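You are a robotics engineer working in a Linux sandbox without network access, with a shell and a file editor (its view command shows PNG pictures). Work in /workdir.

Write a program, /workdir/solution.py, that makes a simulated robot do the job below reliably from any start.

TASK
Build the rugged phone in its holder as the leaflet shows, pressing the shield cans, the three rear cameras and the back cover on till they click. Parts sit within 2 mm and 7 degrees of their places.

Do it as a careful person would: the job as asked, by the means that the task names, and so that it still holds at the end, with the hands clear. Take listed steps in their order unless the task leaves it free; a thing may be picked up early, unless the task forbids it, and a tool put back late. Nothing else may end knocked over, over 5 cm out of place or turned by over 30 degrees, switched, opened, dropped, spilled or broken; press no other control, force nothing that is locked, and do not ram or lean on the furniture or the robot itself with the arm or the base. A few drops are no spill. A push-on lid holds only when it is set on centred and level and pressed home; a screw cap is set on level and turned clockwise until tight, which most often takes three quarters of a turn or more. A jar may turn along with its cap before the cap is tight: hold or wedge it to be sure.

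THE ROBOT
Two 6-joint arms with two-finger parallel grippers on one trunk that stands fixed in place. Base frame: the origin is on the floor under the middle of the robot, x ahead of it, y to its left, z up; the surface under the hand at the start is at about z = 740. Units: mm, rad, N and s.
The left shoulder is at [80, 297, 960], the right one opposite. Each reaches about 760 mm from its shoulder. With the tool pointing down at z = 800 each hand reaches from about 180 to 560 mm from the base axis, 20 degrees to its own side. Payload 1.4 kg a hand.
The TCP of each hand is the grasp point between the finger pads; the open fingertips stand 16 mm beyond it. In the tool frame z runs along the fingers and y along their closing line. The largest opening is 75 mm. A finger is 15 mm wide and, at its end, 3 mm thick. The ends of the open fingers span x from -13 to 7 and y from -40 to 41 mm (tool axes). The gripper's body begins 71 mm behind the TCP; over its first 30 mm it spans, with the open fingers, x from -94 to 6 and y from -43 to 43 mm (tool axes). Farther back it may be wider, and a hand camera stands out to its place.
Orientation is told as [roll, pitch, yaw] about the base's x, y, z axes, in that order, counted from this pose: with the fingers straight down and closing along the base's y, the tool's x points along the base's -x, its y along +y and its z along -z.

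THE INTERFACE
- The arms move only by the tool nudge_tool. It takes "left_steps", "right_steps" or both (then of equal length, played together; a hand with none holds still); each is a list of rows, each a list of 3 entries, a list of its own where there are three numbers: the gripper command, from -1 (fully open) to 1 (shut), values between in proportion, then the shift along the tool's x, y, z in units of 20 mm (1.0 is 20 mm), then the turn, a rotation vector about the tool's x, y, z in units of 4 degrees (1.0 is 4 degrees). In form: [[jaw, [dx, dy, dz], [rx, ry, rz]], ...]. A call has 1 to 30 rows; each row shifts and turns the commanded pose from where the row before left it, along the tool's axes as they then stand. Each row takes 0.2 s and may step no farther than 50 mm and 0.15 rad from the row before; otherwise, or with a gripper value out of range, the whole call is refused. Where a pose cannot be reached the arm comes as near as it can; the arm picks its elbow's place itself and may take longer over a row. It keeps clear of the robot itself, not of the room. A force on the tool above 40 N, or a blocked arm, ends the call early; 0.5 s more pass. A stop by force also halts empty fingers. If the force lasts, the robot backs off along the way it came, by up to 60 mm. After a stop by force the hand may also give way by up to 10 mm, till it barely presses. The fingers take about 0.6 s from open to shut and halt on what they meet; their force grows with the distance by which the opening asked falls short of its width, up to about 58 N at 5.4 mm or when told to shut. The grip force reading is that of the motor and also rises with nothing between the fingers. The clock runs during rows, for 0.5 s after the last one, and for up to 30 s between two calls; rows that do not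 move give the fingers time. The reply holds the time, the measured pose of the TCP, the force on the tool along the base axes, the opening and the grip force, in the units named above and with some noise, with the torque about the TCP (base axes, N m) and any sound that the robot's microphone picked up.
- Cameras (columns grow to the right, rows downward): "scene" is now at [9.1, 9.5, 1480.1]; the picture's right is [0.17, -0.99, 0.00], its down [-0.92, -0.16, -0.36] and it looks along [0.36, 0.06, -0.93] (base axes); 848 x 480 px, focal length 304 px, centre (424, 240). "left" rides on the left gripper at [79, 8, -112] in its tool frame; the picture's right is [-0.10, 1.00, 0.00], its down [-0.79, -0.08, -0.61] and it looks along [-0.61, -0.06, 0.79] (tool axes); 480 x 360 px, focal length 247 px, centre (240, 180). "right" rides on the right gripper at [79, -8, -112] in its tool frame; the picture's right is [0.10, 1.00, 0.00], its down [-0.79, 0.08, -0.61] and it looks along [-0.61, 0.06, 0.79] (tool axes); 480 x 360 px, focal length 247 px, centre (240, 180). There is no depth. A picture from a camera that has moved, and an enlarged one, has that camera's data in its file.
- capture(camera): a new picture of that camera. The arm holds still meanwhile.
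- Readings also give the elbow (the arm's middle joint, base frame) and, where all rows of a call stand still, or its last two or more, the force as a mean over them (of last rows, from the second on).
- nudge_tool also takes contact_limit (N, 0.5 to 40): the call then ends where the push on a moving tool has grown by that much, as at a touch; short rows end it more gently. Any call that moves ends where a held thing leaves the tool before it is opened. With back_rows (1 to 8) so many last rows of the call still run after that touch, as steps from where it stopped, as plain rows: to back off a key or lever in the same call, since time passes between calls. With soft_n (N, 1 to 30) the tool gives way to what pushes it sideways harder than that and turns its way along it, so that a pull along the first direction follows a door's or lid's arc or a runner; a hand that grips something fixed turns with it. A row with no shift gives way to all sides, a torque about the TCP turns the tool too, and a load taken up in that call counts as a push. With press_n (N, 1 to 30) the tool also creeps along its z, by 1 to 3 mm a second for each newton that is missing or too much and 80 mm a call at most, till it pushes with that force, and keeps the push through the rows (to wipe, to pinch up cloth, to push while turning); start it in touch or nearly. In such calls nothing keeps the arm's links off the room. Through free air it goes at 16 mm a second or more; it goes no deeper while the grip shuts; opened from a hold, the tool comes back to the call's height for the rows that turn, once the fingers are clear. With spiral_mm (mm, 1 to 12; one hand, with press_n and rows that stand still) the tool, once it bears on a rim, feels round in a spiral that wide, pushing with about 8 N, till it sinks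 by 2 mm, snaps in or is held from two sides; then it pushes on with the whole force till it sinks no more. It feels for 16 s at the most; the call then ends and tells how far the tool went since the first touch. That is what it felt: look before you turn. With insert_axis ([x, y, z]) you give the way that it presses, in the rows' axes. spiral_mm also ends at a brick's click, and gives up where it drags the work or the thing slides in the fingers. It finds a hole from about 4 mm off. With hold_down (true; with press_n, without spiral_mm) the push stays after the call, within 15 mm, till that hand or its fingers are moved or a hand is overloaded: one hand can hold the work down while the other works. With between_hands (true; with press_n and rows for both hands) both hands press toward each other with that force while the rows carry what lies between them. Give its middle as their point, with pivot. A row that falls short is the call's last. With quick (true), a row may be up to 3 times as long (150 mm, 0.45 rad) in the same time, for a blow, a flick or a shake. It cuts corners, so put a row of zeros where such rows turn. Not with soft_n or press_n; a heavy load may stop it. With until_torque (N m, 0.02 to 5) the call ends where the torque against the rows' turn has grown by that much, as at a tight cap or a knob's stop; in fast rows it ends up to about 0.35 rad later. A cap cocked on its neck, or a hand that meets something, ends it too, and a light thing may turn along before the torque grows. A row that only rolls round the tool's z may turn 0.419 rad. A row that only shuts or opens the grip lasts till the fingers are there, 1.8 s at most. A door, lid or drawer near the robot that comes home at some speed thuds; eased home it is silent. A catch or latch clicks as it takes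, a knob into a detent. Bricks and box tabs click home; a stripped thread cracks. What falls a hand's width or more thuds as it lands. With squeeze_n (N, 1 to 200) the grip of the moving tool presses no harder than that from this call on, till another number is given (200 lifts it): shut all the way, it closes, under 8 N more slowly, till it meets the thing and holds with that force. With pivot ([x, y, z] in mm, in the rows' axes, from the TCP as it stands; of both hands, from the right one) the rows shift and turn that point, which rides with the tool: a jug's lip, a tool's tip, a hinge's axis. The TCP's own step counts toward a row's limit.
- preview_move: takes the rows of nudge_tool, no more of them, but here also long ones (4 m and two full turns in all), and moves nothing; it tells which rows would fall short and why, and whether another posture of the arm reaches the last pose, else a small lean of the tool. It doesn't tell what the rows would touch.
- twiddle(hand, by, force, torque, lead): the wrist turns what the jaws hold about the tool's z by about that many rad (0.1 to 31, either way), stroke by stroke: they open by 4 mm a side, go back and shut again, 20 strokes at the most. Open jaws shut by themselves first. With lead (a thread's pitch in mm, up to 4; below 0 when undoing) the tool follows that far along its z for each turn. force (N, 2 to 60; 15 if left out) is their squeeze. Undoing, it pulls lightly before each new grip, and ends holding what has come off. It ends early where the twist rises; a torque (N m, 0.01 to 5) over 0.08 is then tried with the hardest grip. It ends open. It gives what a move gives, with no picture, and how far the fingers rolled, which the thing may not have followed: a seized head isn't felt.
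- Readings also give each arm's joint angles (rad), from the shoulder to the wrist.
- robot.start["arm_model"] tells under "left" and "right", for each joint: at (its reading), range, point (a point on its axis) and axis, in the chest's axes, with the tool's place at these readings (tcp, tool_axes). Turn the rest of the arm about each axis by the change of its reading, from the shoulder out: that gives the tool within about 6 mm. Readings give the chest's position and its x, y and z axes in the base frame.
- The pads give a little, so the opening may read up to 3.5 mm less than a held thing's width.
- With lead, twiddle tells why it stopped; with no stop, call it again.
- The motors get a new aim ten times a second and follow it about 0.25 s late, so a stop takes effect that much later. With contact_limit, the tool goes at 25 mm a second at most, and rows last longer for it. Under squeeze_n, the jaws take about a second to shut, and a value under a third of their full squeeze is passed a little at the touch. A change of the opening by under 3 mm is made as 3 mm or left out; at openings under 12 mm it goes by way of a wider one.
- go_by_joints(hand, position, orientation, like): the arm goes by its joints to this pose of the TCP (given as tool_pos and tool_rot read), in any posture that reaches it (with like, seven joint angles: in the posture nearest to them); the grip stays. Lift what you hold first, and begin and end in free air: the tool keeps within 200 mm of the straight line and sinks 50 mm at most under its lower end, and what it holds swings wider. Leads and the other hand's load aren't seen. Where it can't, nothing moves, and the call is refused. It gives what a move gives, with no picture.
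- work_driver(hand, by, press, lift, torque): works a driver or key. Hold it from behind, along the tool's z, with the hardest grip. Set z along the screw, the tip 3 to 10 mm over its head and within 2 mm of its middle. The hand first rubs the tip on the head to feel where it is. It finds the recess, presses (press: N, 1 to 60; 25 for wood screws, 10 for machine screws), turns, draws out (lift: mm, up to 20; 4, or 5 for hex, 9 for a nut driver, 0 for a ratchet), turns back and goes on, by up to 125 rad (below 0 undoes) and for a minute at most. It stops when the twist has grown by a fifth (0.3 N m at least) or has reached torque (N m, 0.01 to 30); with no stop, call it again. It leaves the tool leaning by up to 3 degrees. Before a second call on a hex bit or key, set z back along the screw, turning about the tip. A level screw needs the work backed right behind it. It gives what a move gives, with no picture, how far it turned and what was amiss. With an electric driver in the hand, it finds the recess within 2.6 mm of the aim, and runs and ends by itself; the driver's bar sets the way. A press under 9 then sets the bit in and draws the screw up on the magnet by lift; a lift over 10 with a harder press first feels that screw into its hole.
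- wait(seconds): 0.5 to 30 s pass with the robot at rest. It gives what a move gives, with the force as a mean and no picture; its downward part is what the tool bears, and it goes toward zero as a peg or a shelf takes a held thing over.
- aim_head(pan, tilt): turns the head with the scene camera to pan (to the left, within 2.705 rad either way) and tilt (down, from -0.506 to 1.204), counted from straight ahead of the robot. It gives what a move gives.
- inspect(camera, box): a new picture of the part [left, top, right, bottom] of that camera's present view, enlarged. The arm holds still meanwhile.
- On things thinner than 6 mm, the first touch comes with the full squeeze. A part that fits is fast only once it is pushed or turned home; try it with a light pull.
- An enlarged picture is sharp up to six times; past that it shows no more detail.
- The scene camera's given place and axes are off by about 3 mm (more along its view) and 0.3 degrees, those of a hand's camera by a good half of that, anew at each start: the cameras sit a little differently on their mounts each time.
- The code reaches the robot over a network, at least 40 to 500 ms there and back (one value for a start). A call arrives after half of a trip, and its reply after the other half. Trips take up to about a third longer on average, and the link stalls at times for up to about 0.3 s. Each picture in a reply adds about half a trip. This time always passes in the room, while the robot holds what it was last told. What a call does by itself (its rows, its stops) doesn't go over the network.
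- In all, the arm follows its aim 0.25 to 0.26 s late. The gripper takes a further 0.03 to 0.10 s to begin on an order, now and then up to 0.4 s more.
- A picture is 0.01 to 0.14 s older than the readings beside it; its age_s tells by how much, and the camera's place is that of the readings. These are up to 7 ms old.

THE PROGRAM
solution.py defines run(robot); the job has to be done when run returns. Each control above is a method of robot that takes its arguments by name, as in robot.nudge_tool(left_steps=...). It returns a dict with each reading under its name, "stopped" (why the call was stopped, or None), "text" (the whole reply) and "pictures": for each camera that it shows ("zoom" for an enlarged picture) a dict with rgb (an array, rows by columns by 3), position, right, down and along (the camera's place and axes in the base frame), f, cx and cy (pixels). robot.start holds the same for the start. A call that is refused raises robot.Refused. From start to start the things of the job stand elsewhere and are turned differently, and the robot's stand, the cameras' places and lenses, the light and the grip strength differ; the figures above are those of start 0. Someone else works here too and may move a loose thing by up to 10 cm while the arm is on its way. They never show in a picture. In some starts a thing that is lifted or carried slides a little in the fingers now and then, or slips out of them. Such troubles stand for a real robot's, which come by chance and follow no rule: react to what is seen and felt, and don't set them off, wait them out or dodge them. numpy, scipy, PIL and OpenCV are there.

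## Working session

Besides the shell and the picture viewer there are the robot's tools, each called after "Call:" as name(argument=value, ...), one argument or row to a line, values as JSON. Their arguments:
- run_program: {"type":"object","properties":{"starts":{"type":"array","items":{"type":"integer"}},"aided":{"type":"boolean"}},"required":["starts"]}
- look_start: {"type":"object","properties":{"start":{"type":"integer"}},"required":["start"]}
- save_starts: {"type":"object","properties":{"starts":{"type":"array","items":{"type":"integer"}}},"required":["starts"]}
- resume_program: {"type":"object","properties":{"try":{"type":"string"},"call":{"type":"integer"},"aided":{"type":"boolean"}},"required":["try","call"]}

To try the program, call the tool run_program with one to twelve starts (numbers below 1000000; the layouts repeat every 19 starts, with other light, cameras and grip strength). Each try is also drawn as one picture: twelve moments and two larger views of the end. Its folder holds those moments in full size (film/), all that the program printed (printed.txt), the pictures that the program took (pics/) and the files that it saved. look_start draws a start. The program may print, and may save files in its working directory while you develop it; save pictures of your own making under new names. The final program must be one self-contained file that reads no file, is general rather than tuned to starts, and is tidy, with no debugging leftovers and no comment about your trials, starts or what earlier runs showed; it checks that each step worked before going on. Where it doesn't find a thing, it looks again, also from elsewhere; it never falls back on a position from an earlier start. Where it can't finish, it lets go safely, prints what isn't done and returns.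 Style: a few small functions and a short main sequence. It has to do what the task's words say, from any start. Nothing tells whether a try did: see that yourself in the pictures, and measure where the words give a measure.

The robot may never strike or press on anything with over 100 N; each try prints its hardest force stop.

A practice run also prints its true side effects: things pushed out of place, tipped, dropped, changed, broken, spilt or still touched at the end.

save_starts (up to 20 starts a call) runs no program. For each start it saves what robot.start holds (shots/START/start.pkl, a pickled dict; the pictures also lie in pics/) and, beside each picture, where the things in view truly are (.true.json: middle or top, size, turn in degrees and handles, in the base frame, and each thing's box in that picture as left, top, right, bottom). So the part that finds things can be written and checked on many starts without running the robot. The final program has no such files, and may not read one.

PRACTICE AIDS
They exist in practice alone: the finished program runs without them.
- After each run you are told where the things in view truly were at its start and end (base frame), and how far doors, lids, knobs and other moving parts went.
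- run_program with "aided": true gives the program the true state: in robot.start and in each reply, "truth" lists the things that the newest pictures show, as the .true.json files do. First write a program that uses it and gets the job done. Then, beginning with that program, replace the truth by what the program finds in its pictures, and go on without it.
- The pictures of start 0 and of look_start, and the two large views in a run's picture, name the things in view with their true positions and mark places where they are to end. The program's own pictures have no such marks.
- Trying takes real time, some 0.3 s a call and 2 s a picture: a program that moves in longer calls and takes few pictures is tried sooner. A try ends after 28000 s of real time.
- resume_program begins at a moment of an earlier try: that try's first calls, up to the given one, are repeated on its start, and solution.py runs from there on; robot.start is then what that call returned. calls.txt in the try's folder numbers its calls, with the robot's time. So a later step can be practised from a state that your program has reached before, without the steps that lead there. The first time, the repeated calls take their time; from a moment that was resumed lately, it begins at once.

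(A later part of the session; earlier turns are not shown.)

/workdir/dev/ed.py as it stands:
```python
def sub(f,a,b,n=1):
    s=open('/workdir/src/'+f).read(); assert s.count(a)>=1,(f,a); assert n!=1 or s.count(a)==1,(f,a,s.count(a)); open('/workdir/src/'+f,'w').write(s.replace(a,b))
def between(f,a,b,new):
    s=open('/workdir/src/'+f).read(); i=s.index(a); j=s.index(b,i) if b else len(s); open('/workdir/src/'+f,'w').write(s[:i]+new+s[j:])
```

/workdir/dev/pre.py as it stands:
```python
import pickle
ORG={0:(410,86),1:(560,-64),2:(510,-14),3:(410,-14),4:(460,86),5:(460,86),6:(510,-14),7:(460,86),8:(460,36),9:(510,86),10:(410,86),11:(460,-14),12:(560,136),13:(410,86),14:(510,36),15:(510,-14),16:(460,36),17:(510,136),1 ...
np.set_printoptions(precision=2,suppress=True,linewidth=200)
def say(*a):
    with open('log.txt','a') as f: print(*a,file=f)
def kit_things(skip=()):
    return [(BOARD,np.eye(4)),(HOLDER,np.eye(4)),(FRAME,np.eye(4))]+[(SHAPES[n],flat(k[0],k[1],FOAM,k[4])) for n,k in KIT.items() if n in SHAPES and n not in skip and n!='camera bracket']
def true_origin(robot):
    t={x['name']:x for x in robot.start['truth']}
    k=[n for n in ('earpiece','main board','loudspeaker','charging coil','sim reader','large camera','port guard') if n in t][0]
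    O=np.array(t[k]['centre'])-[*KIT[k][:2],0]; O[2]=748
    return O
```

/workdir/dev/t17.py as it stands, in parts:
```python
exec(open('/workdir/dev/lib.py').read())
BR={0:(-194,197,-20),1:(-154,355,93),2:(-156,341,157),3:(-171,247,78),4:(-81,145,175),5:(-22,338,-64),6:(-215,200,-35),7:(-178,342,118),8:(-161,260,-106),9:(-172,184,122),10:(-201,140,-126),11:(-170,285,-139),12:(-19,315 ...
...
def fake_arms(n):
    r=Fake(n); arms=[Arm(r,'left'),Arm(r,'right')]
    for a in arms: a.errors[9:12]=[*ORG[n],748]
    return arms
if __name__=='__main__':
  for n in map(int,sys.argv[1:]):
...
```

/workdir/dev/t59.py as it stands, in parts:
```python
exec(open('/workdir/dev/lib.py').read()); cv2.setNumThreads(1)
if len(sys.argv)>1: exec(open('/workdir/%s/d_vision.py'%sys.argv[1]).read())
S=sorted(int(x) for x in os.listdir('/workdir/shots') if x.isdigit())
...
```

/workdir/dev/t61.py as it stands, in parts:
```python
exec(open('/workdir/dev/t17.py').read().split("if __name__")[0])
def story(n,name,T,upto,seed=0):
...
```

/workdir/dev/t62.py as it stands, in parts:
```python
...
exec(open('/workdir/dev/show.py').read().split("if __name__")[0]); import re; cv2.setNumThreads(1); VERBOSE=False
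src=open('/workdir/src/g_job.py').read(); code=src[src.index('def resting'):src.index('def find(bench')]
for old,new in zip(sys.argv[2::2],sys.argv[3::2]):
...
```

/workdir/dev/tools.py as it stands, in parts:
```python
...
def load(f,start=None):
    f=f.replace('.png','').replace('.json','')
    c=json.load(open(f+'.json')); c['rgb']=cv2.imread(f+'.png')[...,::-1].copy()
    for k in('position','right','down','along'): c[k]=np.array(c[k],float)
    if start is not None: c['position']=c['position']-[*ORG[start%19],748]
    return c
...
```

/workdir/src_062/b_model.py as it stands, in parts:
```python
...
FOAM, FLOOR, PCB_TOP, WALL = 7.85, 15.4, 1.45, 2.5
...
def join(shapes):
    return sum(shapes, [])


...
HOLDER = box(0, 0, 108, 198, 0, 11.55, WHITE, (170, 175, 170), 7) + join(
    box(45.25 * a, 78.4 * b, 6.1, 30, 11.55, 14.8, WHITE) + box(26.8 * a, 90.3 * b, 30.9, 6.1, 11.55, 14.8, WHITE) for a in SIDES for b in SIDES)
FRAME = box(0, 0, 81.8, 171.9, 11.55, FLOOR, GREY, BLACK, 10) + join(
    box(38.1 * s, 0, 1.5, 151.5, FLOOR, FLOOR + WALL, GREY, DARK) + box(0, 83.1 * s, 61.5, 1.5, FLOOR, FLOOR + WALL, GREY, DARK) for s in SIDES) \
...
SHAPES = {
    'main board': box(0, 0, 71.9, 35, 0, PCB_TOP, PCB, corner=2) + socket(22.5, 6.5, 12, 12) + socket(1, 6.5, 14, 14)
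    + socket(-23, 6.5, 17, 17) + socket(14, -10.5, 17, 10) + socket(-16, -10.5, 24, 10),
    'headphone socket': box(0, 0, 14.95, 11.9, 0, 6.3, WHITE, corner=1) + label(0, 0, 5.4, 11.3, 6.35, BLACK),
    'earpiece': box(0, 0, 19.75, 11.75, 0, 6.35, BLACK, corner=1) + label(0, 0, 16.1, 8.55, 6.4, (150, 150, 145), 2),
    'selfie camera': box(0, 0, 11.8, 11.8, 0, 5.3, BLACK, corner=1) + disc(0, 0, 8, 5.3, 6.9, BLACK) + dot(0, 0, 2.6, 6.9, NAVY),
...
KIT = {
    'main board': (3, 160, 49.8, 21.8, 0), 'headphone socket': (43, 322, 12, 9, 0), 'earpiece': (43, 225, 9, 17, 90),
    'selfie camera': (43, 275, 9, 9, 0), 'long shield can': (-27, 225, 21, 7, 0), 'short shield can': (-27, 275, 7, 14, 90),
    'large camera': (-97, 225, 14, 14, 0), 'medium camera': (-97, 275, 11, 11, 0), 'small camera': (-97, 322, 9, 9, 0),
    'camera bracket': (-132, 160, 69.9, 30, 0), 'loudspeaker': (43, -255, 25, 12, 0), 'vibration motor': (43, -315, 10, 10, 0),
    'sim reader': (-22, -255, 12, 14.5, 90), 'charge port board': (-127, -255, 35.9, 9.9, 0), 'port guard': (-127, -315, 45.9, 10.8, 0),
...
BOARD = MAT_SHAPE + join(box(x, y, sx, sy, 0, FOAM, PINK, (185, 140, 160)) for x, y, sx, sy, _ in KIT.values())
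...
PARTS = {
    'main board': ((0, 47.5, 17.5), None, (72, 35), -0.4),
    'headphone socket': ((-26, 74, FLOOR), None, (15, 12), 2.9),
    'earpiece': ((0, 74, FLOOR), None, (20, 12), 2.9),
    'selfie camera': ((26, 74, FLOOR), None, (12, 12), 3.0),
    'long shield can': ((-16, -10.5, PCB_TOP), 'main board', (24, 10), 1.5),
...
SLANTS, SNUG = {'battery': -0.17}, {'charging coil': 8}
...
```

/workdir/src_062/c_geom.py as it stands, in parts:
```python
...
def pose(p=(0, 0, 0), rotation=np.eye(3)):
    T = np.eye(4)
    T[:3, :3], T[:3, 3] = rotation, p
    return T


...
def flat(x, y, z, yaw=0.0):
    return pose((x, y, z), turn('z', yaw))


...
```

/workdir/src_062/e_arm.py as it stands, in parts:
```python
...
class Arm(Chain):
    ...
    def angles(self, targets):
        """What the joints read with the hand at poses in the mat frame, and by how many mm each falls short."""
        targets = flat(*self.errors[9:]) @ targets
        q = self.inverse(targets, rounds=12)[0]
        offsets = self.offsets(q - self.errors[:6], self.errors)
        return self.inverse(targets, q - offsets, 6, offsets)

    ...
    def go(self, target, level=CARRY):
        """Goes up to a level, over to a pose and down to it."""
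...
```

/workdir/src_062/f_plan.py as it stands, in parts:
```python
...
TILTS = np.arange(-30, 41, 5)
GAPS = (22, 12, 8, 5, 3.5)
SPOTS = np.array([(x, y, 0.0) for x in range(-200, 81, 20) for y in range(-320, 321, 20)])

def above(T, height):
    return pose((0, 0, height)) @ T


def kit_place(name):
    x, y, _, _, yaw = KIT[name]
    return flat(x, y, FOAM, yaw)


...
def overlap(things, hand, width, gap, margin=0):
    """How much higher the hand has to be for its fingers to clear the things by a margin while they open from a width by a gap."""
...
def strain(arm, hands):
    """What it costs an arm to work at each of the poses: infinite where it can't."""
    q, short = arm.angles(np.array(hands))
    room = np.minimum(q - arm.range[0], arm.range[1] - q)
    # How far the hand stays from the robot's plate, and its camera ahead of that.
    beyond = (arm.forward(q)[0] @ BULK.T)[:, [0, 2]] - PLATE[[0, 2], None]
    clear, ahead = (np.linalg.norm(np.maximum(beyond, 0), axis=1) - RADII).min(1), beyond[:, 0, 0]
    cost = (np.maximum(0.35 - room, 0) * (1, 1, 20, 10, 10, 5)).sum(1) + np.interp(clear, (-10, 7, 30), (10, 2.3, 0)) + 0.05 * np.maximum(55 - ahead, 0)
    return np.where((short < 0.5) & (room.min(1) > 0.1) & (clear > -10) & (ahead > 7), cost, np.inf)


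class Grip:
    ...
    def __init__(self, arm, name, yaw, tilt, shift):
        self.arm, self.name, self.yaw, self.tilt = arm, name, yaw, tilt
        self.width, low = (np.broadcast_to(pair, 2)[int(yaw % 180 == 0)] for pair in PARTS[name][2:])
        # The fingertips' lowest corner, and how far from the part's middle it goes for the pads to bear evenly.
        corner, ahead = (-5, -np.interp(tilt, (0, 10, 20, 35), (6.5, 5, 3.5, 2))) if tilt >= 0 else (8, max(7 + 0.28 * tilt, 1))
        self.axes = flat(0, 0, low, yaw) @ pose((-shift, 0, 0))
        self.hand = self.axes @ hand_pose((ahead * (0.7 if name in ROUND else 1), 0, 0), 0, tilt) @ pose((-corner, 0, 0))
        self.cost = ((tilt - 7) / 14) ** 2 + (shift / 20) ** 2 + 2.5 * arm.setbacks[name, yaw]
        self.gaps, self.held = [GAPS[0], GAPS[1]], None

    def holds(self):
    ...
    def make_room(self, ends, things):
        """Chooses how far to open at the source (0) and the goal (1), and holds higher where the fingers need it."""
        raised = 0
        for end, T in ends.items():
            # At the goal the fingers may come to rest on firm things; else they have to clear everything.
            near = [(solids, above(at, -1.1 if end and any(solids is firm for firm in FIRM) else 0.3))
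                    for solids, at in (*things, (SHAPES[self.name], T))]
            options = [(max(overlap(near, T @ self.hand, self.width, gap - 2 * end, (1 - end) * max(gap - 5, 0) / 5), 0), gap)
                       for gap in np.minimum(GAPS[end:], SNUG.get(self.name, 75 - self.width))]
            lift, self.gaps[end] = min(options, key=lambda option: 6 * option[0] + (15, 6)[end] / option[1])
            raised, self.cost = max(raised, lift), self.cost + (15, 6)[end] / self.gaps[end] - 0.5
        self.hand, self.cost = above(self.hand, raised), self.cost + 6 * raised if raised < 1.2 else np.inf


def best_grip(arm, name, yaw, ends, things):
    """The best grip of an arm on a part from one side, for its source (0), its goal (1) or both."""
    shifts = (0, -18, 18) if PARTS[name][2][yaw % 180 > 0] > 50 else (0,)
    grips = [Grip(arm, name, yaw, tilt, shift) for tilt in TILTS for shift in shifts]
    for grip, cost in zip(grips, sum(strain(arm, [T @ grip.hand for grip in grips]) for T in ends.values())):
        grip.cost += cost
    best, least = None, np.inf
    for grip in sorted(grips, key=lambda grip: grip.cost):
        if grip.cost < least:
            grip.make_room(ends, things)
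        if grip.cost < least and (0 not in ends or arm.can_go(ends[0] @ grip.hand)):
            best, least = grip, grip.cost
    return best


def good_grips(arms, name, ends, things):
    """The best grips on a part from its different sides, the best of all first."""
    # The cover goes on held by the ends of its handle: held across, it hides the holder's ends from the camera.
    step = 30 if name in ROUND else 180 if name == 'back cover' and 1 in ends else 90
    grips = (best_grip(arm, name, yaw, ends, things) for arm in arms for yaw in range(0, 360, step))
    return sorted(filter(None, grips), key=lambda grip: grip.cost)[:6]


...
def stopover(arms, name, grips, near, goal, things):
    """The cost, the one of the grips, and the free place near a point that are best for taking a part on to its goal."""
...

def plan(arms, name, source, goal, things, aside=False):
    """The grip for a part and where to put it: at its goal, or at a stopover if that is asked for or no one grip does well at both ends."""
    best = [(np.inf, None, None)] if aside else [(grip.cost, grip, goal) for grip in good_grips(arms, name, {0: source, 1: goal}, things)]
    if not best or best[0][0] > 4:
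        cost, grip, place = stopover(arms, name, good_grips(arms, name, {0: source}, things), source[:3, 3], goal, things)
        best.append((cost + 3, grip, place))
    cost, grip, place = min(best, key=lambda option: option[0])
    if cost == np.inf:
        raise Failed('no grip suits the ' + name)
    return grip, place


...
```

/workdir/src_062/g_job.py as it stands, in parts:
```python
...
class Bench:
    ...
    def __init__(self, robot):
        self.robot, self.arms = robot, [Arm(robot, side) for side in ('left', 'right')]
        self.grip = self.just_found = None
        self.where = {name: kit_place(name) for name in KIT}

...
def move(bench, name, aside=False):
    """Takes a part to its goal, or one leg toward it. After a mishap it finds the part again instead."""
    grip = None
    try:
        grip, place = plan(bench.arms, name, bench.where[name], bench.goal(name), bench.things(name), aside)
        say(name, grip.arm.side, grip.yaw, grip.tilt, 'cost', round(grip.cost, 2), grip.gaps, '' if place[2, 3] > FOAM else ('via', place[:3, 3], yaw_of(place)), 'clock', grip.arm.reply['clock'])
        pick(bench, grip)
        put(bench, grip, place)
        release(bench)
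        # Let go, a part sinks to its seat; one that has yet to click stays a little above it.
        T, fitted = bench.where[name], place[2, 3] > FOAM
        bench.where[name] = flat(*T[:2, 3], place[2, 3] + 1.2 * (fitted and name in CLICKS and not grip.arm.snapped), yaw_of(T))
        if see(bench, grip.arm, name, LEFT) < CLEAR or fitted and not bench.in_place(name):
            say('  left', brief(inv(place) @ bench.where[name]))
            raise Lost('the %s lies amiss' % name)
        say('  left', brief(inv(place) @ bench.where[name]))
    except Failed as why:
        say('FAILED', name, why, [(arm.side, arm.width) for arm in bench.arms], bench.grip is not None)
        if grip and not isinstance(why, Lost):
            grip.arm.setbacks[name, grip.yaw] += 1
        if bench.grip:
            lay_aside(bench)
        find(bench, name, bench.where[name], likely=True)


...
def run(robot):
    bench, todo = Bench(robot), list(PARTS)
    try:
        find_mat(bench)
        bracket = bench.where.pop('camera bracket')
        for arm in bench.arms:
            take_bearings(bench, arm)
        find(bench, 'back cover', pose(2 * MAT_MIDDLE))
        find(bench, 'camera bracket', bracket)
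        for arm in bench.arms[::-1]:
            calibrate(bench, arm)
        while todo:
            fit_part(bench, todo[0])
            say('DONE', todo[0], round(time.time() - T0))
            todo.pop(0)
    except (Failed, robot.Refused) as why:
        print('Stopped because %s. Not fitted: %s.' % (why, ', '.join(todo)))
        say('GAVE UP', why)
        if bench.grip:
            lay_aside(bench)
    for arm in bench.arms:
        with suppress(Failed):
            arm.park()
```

```bash
cd /workdir; cat dev/t17.py | sed -n 1,14p | cut -c1-220
cat > dev/t70.py <<'E'
# the whole job's plan on every distinct stand: hand, side, tilt, gaps, cost and the straightest elbow
import sys,os
SRC=os.environ.get('SRC','src')
_o=open
exec(open('/workdir/dev/lib.py').read().replace('/workdir/src/','/workdir/%s/'%SRC))
exec(open('/workdir/dev/t17.py').read().split("if __name__")[0].replace("exec(open('/workdir/dev/lib.py').read())",''))
out={}
for n in [0,1,2,3,4,8,9,11,12,14,17][int(sys.argv[1])::2]:
    arms=fake_arms(n); where={k:kit_place(k) for k in KIT}; where['back cover']=flat(-140,10,0,(n*77)%60-30+180*(n%2)); where['camera bracket']=flat(-170,240,0,n*50)
    for name in PARTS:
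        goal=(where[PARTS[name][1]] if PARTS[name][1] else np.eye(4))@pose(PARTS[name][0]); legs=[]
        things=[(BOARD,np.eye(4)),(HOLDER,np.eye(4)),(FRAME,np.eye(4))]+[(SHAPES[k],T) for k,T in where.items() if k!=name]
        for leg in range(4):
            try: g,to=plan(arms,name,where[name],goal,things,*([3+3*leg] if SRC=='src' else []))
            except Failed as e: legs.append(None); break
            legs.append((g.arm.side[0],g.yaw,g.tilt,float(g.gaps[1]),g.cost,*g.arm.angles(np.array([where[name]@g.hand,to@g.hand]))[0][:,2])); where[name]=to
            if to is goal: break
        where[name]=goal; out[n,name]=legs
pickle.dump(out,open('/workdir/dev/plan_%s_%s.pkl'%(SRC,sys.argv[1]),'wb'))
E
cat > dev/t70b.py <<'E'
import pickle,sys,numpy as np,collections
for src in sys.argv[1:]:
    d={}
    for k in (0,1): d.update(pickle.load(open('/workdir/dev/plan_%s_%d.pkl'%(src,k),'rb')))
    legs=[l for v in d.values() for l in v if l]; e=np.array([l[5:] for l in legs])
    print(src,'legs',len(legs),'fails',[k for k,v in d.items() if None in v or len(v)>2],'pick elbow <.7/.85/1',[(e[:,0]<t).sum().item() for t in (.7,.85,1)],'put',[(e[:,1]<t).sum().item() for t in (.7,.85,1)],'tilt>25',sum(l[2]>25 for l in legs))
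    for name in dict.fromkeys(k[1] for k in d):
        v=[d[k] for k in sorted(d) if k[1]==name]
        print('  %-12s'%name[:12],' '.join(('>' if len(x)>1 else '')+('%s%d/%d:%g'%(x[-1][0],x[-1][1]//90,x[-1][2],x[-1][3]) if x[-1] else 'X')+'!'*(min(min(l[5:]) for l in x if l)<.85) for x in v))
E
python3 - <<'E'
exec(open('/workdir/dev/ed.py').read())
sub('f_plan.py',"""    cost = (np.maximum(0.35 - room, 0) * (1, 1, 20, 10, 10, 5)).sum(1) + np.interp(clear, (-10, 7, 30), (10, 2.3, 0)) + 0.05 * np.maximum(55 - ahead, 0)
""","""    cost = (np.maximum(0.35 - room, 0) * (1, 1, 5, 10, 10, 5)).sum(1) + np.interp(clear, (-10, 7, 30), (10, 2.3, 0)) + 0.05 * np.maximum(55 - ahead, 0)
    # The straighter the elbow, the more the hand wanders.
    cost += np.interp(q[:, 2], (0.5, 0.7, 0.9, 1.2), (8, 4, 1.2, 0))
""")
sub('f_plan.py',"""        self.gaps, self.held = [GAPS[0], GAPS[1]], None
""","""        self.widest = SNUG.get(name, 75 - self.width)
        self.gaps, self.held = np.minimum(GAPS[:2], self.widest), None
""")
between('f_plan.py',"            options = [(max(overlap(near","\n\ndef best_grip","""            options = [(max(overlap(near, T @ self.hand, self.width, gap - 2 * end * (gap < 6), max(gap - 5, 0) / 5), 0), gap)
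                       for gap in np.minimum(GAPS[end:], self.widest)]
            lift, self.gaps[end] = min(options, key=lambda option: 6 * option[0] + TIGHT[end] / option[1])
            raised = max(raised, lift)
        self.hand = above(self.hand, raised)
        self.cost += 6 * raised + (TIGHT / self.gaps).sum() - 1 if raised < 1.2 else np.inf
""")
sub('f_plan.py',"GAPS = (22, 12, 8, 5, 3.5)\n","# How much wider than a part the fingers may open, and what a tight opening costs where it is taken and where it is let go.\nGAPS, TIGHT = (22, 12, 8, 5, 3.5), (15, 6)\n")
between('f_plan.py',"def plan(","    cost, grip, place = min(best",'''def plan(arms, name, source, goal, things, detour):
    """The grip for a part and where to put it: at its goal, or at a stopover if that saves more than a detour costs."""
    best = [(grip.cost, grip, goal) for grip in good_grips(arms, name, {0: source, 1: goal}, things)]
    if not best or best[0][0] > detour + 1:
        cost, grip, place = stopover(arms, name, good_grips(arms, name, {0: source}, things), source[:3, 3], goal, things)
        best.append((cost + detour, grip, place))
''')
sub('g_job.py',"        self.grip = self.just_found = None\n","        self.grip, self.just_found, self.detours = None, None, Counter()\n")
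sub('g_job.py',"""        grip, place = plan(bench.arms, name, bench.where[name], bench.goal(name), bench.things(name), aside)
""","""        detour = -1000 if aside else 3 + 3 * bench.detours[name]
        grip, place = plan(bench.arms, name, bench.where[name], bench.goal(name), bench.things(name), detour)
""")
sub('g_job.py',"""        T, fitted = bench.where[name], place[2, 3] > FOAM
""","""        T, fitted = bench.where[name], place[2, 3] > FOAM
        bench.detours[name] += not fitted
""")
E
export OMP_NUM_THREADS=1 OPENBLAS_NUM_THREADS=1; time (for s in src_062 src; do (SRC=$s python3 dev/t70.py 0 & SRC=$s python3 dev/t70.py 1; wait); done); python3 dev/t70b.py src_062 src
```

```text
exec(open('/workdir/dev/lib.py').read())
BR={0:(-194,197,-20),1:(-154,355,93),2:(-156,341,157),3:(-171,247,78),4:(-81,145,175),5:(-22,338,-64),6:(-215,200,-35),7:(-178,342,118),8:(-161,260,-106),9:(-172,184,122),10:(-201,140,-126),11:(-170,285,-139),12:(-19,315
class Fake:
    Refused=KeyError
    def __init__(s,n): s.start=pickle.load(open('/workdir/shots/%d/start.pkl'%n,'rb'))
    def go_by_joints(s,**k): return s.start
    def preview_move(s,**k): return {'text':''}
def fake_arms(n):
    r=Fake(n); arms=[Arm(r,'left'),Arm(r,'right')]
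    for a in arms: a.errors[9:12]=[*ORG[n],748]
    return arms
if __name__=='__main__':
  for n in map(int,sys.argv[1:]):
    arms=fake_arms(n); where={k:flat(x,y,FOAM,yaw) for k,(x,y,_,_,yaw) in KIT.items()}
src_062 legs 262 fails [(2, 'back cover'), (4, 'back cover'), (9, 'back cover'), (12, 'back cover'), (17, 'back cover'), (1, 'back cover'), (8, 'back cover'), (14, 'back cover')] pick elbow <.7/.85/1 [0, 14, 34] put [0, 57, 123] tilt>25 23
real	4m14.252s
user	7m20.910s
sys	0m0.764s
Traceback (most recent call last):
  File "/workdir/dev/t70b.py", line 9, in <module>
    print('  %-12s'%name[:12],' '.join(('>' if len(x)>1 else '')+('%s%d/%d:%g'%(x[-1][0],x[-1][1]//90,x[-1][2],x[-1][3]) if x[-1] else 'X')+'!'*(min(min(l[5:]) for l in x if l)<.85) for x in v))
                              ~~~~~~~~^^^^^^^^^^^^^^^^^^^^^^^^^^^^^^^^^^^^^^^^^^^^^^^^^^^^^^^^^^^^^^^^^^^^^^^^^^^^^^^^^^^^^^^^^^^^^^^^^^^^^^^^^^^^^^^^^^^^^^^^^^^^^^^^^^^^^^^^^^^^^^^^^^^^^^^^^^^
  File "/workdir/dev/t70b.py", line 9, in <genexpr>
    print('  %-12s'%name[:12],' '.join(('>' if len(x)>1 else '')+('%s%d/%d:%g'%(x[-1][0],x[-1][1]//90,x[-1][2],x[-1][3]) if x[-1] else 'X')+'!'*(min(min(l[5:]) for l in x if l)<.85) for x in v))
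                                                                                                                                            ~~~^^~~~~~~~~~~~~~~~~~~~~~~~~~~~~~~~~~~~~
TypeError: can't multiply sequence by non-int of type 'numpy.bool'
```

```bash
cd /workdir && wc -l src/*.py && cat dev/t70b.py && cat dev/mk.sh
```

```text
    8 src/a_head.py
  150 src/b_model.py
   44 src/c_geom.py
  315 src/d_vision.py
  363 src/e_arm.py
  171 src/f_plan.py
  378 src/g_job.py
 1429 total
import pickle,sys,numpy as np,collections
for src in sys.argv[1:]:
    d={}
    for k in (0,1): d.update(pickle.load(open('/workdir/dev/plan_%s_%d.pkl'%(src,k),'rb')))
    legs=[l for v in d.values() for l in v if l]; e=np.array([l[5:] for l in legs])
    print(src,'legs',len(legs),'fails',[k for k,v in d.items() if None in v or len(v)>2],'pick elbow <.7/.85/1',[(e[:,0]<t).sum().item() for t in (.7,.85,1)],'put',[(e[:,1]<t).sum().item() for t in (.7,.85,1)],'tilt>25',sum(l[2]>25 for l in legs))
    for name in dict.fromkeys(k[1] for k in d):
        v=[d[k] for k in sorted(d) if k[1]==name]
        print('  %-12s'%name[:12],' '.join(('>' if len(x)>1 else '')+('%s%d/%d:%g'%(x[-1][0],x[-1][1]//90,x[-1][2],x[-1][3]) if x[-1] else 'X')+'!'*(min(min(l[5:]) for l in x if l)<.85) for x in v))
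#!/bin/bash
cd /workdir; cat src/[a-x]_*.py dev/pre.py dev/hooks.py dev/$1.py > solution.py
```

```bash
cd /workdir && cat src/a_head.py src/b_model.py src/c_geom.py
```

```text
from collections import Counter
from contextlib import suppress

import cv2
import numpy as np
from scipy.optimize import linprog
from scipy.spatial.transform import Rotation


# ---------------------------------------------------------------- shapes
# Lengths are in mm. The "mat frame" has its origin on the mat under the phone's middle, x across the phone and
# y toward its camera end. A shape is a list of upright solids, turned as the part lies in the phone.

MAT, TABLE, PINK, NAVY = (85, 145, 200), (165, 160, 150), (230, 175, 185), (40, 50, 110)
WHITE, SILVER, STEEL, GREY = (232, 228, 212), (205, 203, 200), (120, 145, 170), (135, 135, 137)
DARK, CHARCOAL, BLACK, ORANGE, BROWN = (70, 70, 70), (60, 60, 60), (50, 50, 50), (228, 128, 48), (150, 75, 30)
PCB, GREEN, RED, BLUE, GOLD = (50, 78, 136), (35, 115, 55), (235, 95, 85), (65, 100, 195), (205, 165, 75)
FOAM, FLOOR, PCB_TOP, WALL = 7.85, 15.4, 1.45, 2.5
SIDES = (-1, 1)


def box(x, y, sx, sy, z0, z1, top, side=None, corner=0.0):
    """One solid: middle, half sizes, heights, corner radius, colour of its top and of its sides."""
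    return [[x, y, sx / 2, sy / 2, z0, z1, corner, *top, *(side or np.multiply(top, 0.75))]]


def disc(x, y, d, z0, z1, top, side=None):
    return box(x, y, d, d, z0, z1, top, side, d / 2)


def label(x, y, sx, sy, z, colour, corner=0.0):
    return box(x, y, sx, sy, z - 0.3, z + 0.05, colour, colour, corner)


def dot(x, y, d, z, colour):
    return label(x, y, d, d, z, colour, d / 2)


def join(shapes):
    return sum(shapes, [])


def fence(x, y, sx, sy, z0, z1, thick, colour, side):
    """Four walls round an opening of sx by sy."""
    return join(box(x + s * (sx + thick) / 2, y, thick, sy + 2 * thick, z0, z1, colour, side)
                + box(x, y + s * (sy + thick) / 2, sx, thick, z0, z1, colour, side) for s in SIDES)


def pocket(x, y, sx, sy, floor=ORANGE, wall=BROWN):
    return label(x, y, sx + 0.5, sy + 0.5, FLOOR, floor) + fence(x, y, sx + 0.5, sy + 0.5, FLOOR, FLOOR + 1.5, 1.1, GREY, wall) \
        + fence(x, y, sx + 2.7, sy + 2.7, FLOOR, FLOOR + WALL, 0.4, GREY, GREY)


def socket(x, y, sx, sy):
    top = PCB_TOP + WALL
    return label(x, y, sx + 0.8, sy + 0.8, PCB_TOP, BLACK) + fence(x, y, sx + 0.8, sy + 0.8, PCB_TOP, top - 1.15, 0.9, SILVER, BLACK) \
        + fence(x, y, sx + 2.6, sy + 2.6, top - 1.2, top, 0.35, SILVER, SILVER) + fence(x, y, sx + 3.3, sy + 3.3, PCB_TOP, top, 0.03, SILVER, PCB)


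def lens(size, ring):
    return box(0, 0, size - 0.15, size - 0.15, 0, 5.7, SILVER, STEEL, 1) + label(0, 0, size - 1.45, size - 1.45, 6.45, BLACK) \
        + disc(0, 0, size - 2.3, 6.5, 8.35, ring) + dot(0, 0, size - 4.55, 8.35, BLACK) + dot(0, 0, size * 0.29, 8.4, NAVY)


def can(size, columns, colour, side):
    return box(0, 0, size - 0.2, 9.8, 0, 3.7, colour, side, 1) \
        + join(dot(4 * k - 2 * columns + 2, 2 * s, 0.95, 3.95, DARK) for k in range(columns) for s in SIDES)


def window(x0, x1, x, size):
    """The strip of the bracket's plate from x0 to x1, with a square window at x."""
    return join(box((a + b) / 2, 0, b - a, 35, 3.9, 5.5, CHARCOAL) for a, b in ((x0, x - size / 2), (x + size / 2, x1))) \
        + join(box(x, (a + b) / 2, size, b - a, 3.9, 5.5, CHARCOAL) for a, b in ((-17.5, 6.5 - size / 2), (6.5 + size / 2, 17.5)))


MAT_SHAPE = box(-62.2, 0, 328.6, 698.8, -8, 0, MAT, (150, 130, 90), 5)
MAT_MIDDLE = np.array([*MAT_SHAPE[0][:2], 0])
HOLDER = box(0, 0, 108, 198, 0, 11.55, WHITE, (170, 175, 170), 7) + join(
    box(45.25 * a, 78.4 * b, 6.1, 30, 11.55, 14.8, WHITE) + box(26.8 * a, 90.3 * b, 30.9, 6.1, 11.55, 14.8, WHITE) for a in SIDES for b in SIDES)
FRAME = box(0, 0, 81.8, 171.9, 11.55, FLOOR, GREY, BLACK, 10) + join(
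    box(38.1 * s, 0, 1.5, 151.5, FLOOR, FLOOR + WALL, GREY, DARK) + box(0, 83.1 * s, 61.5, 1.5, FLOOR, FLOOR + WALL, GREY, DARK) for s in SIDES) \
    + pocket(26, 74, 12, 12) + pocket(0, 74, 20, 12) + pocket(-26, 74, 15, 12) + pocket(26.25, -56.5, 17.5, 15) + pocket(-21, -56.5, 28, 15) \
    + pocket(32.6, 14, 5, 20) + pocket(-32.6, -34, 5, 20) + pocket(0, -10, 54, 70, DARK, BLACK) + dot(5, -56.5, 13.5, FLOOR + 1.45, ORANGE) \
    + join(disc(x, y, 2.9, FLOOR, 25.4, GOLD, (150, 105, 30)) for x, y in ((30, 36.5), (-32.5, 36.5), (32.5, -34), (-32.5, 14), (17, -72), (-12, -72)))
ANTENNA = box(0, 0, 4.95, 20, 0, 6.15, GREEN, corner=1) + join(label(0, 4.72 * k, 3.1, 3.1, 6.2, (240, 210, 110)) for k in (-1.5, -0.5, 0.5, 1.5))
SHAPES = {
    'main board': box(0, 0, 71.9, 35, 0, PCB_TOP, PCB, corner=2) + socket(22.5, 6.5, 12, 12) + socket(1, 6.5, 14, 14)
    + socket(-23, 6.5, 17, 17) + socket(14, -10.5, 17, 10) + socket(-16, -10.5, 24, 10),
    'headphone socket': box(0, 0, 14.95, 11.9, 0, 6.3, WHITE, corner=1) + label(0, 0, 5.4, 11.3, 6.35, BLACK),
    'earpiece': box(0, 0, 19.75, 11.75, 0, 6.35, BLACK, corner=1) + label(0, 0, 16.1, 8.55, 6.4, (150, 150, 145), 2),
    'selfie camera': box(0, 0, 11.8, 11.8, 0, 5.3, BLACK, corner=1) + disc(0, 0, 8, 5.3, 6.9, BLACK) + dot(0, 0, 2.6, 6.9, NAVY),
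    'long shield can': can(24, 5, SILVER, STEEL),
    'short shield can': can(17, 3, GOLD, (115, 115, 70)),
    'large camera': lens(17, BLACK),
    'medium camera': lens(14, BLUE),
    'small camera': lens(12, (200, 55, 45)),
    'camera bracket': window(-36, -10, -23, 18.6) + window(-10, 12, 1, 15.6) + window(12, 36, 22.5, 13.6),
    'loudspeaker': box(0, 0, 27.75, 14.7, 0, 6.8, BLACK, corner=1) + label(0, 0, 22.55, 10.6, 6.85, (150, 150, 145), 2.5),
    'vibration motor': disc(0, 0, 12.9, 0, 6, (170, 170, 165), STEEL) + dot(0, 0, 9.1, 6.55, BLUE),
    'sim reader': box(0, 0, 17.25, 14.65, 0, 5.8, SILVER, STEEL, 1) + label(0, 0, 14.75, 6.05, 5.9, (85, 80, 65)),
    'charge port board': box(0, 0, 46, 14, 0, PCB_TOP, PCB, corner=1) + box(0.1, -3.3, 8.6, 7.6, PCB_TOP, 4.35, (155, 150, 142), GREY, 1)
    + join(label(*mark, PCB_TOP, GREY) for mark in ((15.1, -1, 3.4, 3.4), (-18.2, -4.95, 1.6, 3.7), (-16.75, -1.95, 1.7, 1.9), (-12.8, 4.8, 1.6, 2)))
    + label(15.1, -1, 2.6, 2.6, PCB_TOP + 0.05, BLACK),
    'port guard': box(0, 0, 50, 14.1, 3.9, 5.45, WHITE, corner=1.5) + join(box(21.7 * s, 0, 1.5, 11.7, 0, 3.9, WHITE) for s in SIDES)
    + dot(17, 2.1, 3.9, 5.45, GREY) + dot(-12, 2.1, 3.9, 5.45, GREY),
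    'far antenna strip': ANTENNA,
    'near antenna strip': ANTENNA,
    'battery': box(0, 0, 53.9, 70.1, 0, 7, (215, 212, 212), (160, 170, 185), 2) + label(0, 30.45, 52.3, 7.65, 7, RED)
    + box(0, 36.6, 12, 3.8, 0.8, 4.3, (205, 125, 50)),
    'charging coil': box(0, 0, 72, 56, 0, 1.4, DARK, corner=2.5) + disc(0, 0, 41.6, 1.4, 4.4, (190, 120, 70), (110, 60, 30)) + dot(0, 0, 16.6, 4.4, DARK),
    'back cover': box(0, 3.9, 81.7, 171.3, 0, 14.85, (225, 115, 60), (160, 70, 30), 9) + box(0, 58.15, 67.8, 24, 14.85, 15.45, BLACK, corner=4)
    + box(0, 0, 25.2, 71.5, 14.85, 23.4, BLACK, corner=4),
}
# The kit's foam blocks: middle, size, and the turn in degrees of the part that belongs on each.
KIT = {
    'main board': (3, 160, 49.8, 21.8, 0), 'headphone socket': (43, 322, 12, 9, 0), 'earpiece': (43, 225, 9, 17, 90),
    'selfie camera': (43, 275, 9, 9, 0), 'long shield can': (-27, 225, 21, 7, 0), 'short shield can': (-27, 275, 7, 14, 90),
    'large camera': (-97, 225, 14, 14, 0), 'medium camera': (-97, 275, 11, 11, 0), 'small camera': (-97, 322, 9, 9, 0),
    'camera bracket': (-132, 160, 69.9, 30, 0), 'loudspeaker': (43, -255, 25, 12, 0), 'vibration motor': (43, -315, 10, 10, 0),
    'sim reader': (-22, -255, 12, 14.5, 90), 'charge port board': (-127, -255, 35.9, 9.9, 0), 'port guard': (-127, -315, 45.9, 10.8, 0),
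    'far antenna strip': (-12, -315, 4.9, 17, 0), 'near antenna strip': (-57, -315, 4.9, 17, 0),
    'battery': (13, -170, 39.9, 54, 0), 'charging coil': (-122, -170, 53.9, 40, 0),
}
BOARD = MAT_SHAPE + join(box(x, y, sx, sy, 0, FOAM, PINK, (185, 140, 160)) for x, y, sx, sy, _ in KIT.values())
# The parts in the leaflet's order: the place in the phone, the part that it is measured from, the width to grip
# across x and across y, and how far above its underside the fingers end, either way or each way.
PARTS = {
    'main board': ((0, 47.5, 17.5), None, (72, 35), -0.4),
    'headphone socket': ((-26, 74, FLOOR), None, (15, 12), 2.9),
    'earpiece': ((0, 74, FLOOR), None, (20, 12), 2.9),
    'selfie camera': ((26, 74, FLOOR), None, (12, 12), 3.0),
    'long shield can': ((-16, -10.5, PCB_TOP), 'main board', (24, 10), 1.5),
    'short shield can': ((14, -10.5, PCB_TOP), 'main board', (17, 10), 1.5),
    'large camera': ((-23, 6.5, PCB_TOP), 'main board', (17, 17), 2.6),
    'medium camera': ((1, 6.5, PCB_TOP), 'main board', (14, 14), 2.6),
    'small camera': ((22.5, 6.5, PCB_TOP), 'main board', (12, 12), 2.6),
    'camera bracket': ((0, 47.5, 17.4 + PCB_TOP), None, (72, 35), (2.2, 3.4)),
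    'loudspeaker': ((-21, -56.5, FLOOR), None, (28, 15), 3.2),
    'vibration motor': ((5, -56.5, FLOOR), None, (13, 13), 2.8),
    'sim reader': ((26.25, -56.5, FLOOR), None, (17.5, 15), 2.7),
    'charge port board': ((0, -74.1, 17.4), None, (46, 14), -0.6),
    'port guard': ((0, -74.1, 17.4 + PCB_TOP), None, (50, 14), (2.2, 3.4)),
    'far antenna strip': ((32.6, 14, FLOOR), None, (5, 20), 2.9),
    'near antenna strip': ((-32.6, -34, FLOOR), None, (5, 20), 2.9),
    'battery': ((0, -10, FLOOR), None, (54, 70), 2.8),
    'charging coil': ((0, -10, FLOOR + 7), None, (41.6, 41.6), 1.75),
    'back cover': ((0, -3.9, FLOOR), None, (25.5, 71), 16.3),
}
ROUND = ('vibration motor', 'charging coil')
FIRM = (BOARD, HOLDER, FRAME, SHAPES['main board'])
THIN = ('main board', 'charge port board')
# Parts that come down at a slant toward y, to pass their neighbours, and parts that the fingers may open only so far round.
SLANTS, SNUG = {'battery': -0.17}, {'charging coil': 8}
# How far from its place a part may seem to lie, where that is less than usual: farther off, the battery rides on its pocket's wall.
PLAY = {'battery': 1.1}
# Wide parts, whose size in a picture tells how far off they are.
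FLAT = (*THIN, 'camera bracket', 'port guard', 'battery', 'charging coil')
CLICKS = ('long shield can', 'short shield can', 'large camera', 'medium camera', 'small camera', 'back cover')
# ---------------------------------------------------------------- poses

def pose(p=(0, 0, 0), rotation=np.eye(3)):
    T = np.eye(4)
    T[:3, :3], T[:3, 3] = rotation, p
    return T


def turn(axes, *degrees):
    return Rotation.from_euler(axes, degrees if len(degrees) > 1 else degrees[0], degrees=True).as_matrix()


def flat(x, y, z, yaw=0.0):
    return pose((x, y, z), turn('z', yaw))


def inv(T):
    return pose(-T[:3, :3].T @ T[:3, 3], T[:3, :3].T)


def carry(T, points):
    return np.asarray(points, float) @ T[:3, :3].T + T[:3, 3]


def step_pose(step):
    return pose(step[:3], Rotation.from_rotvec(step[3:]).as_matrix())


def step_of(T):
    return np.r_[T[:3, 3], Rotation.from_matrix(T[:3, :3]).as_rotvec()]


def yaw_of(T):
    return np.degrees(np.arctan2(T[1, 0], T[0, 0]))


def lean_of(T):
    return np.degrees(np.arccos(np.clip(T[2, 2], -1, 1)))


def unit(v):
    return v / (np.linalg.norm(v, axis=-1, keepdims=True) + 1e-9)
```

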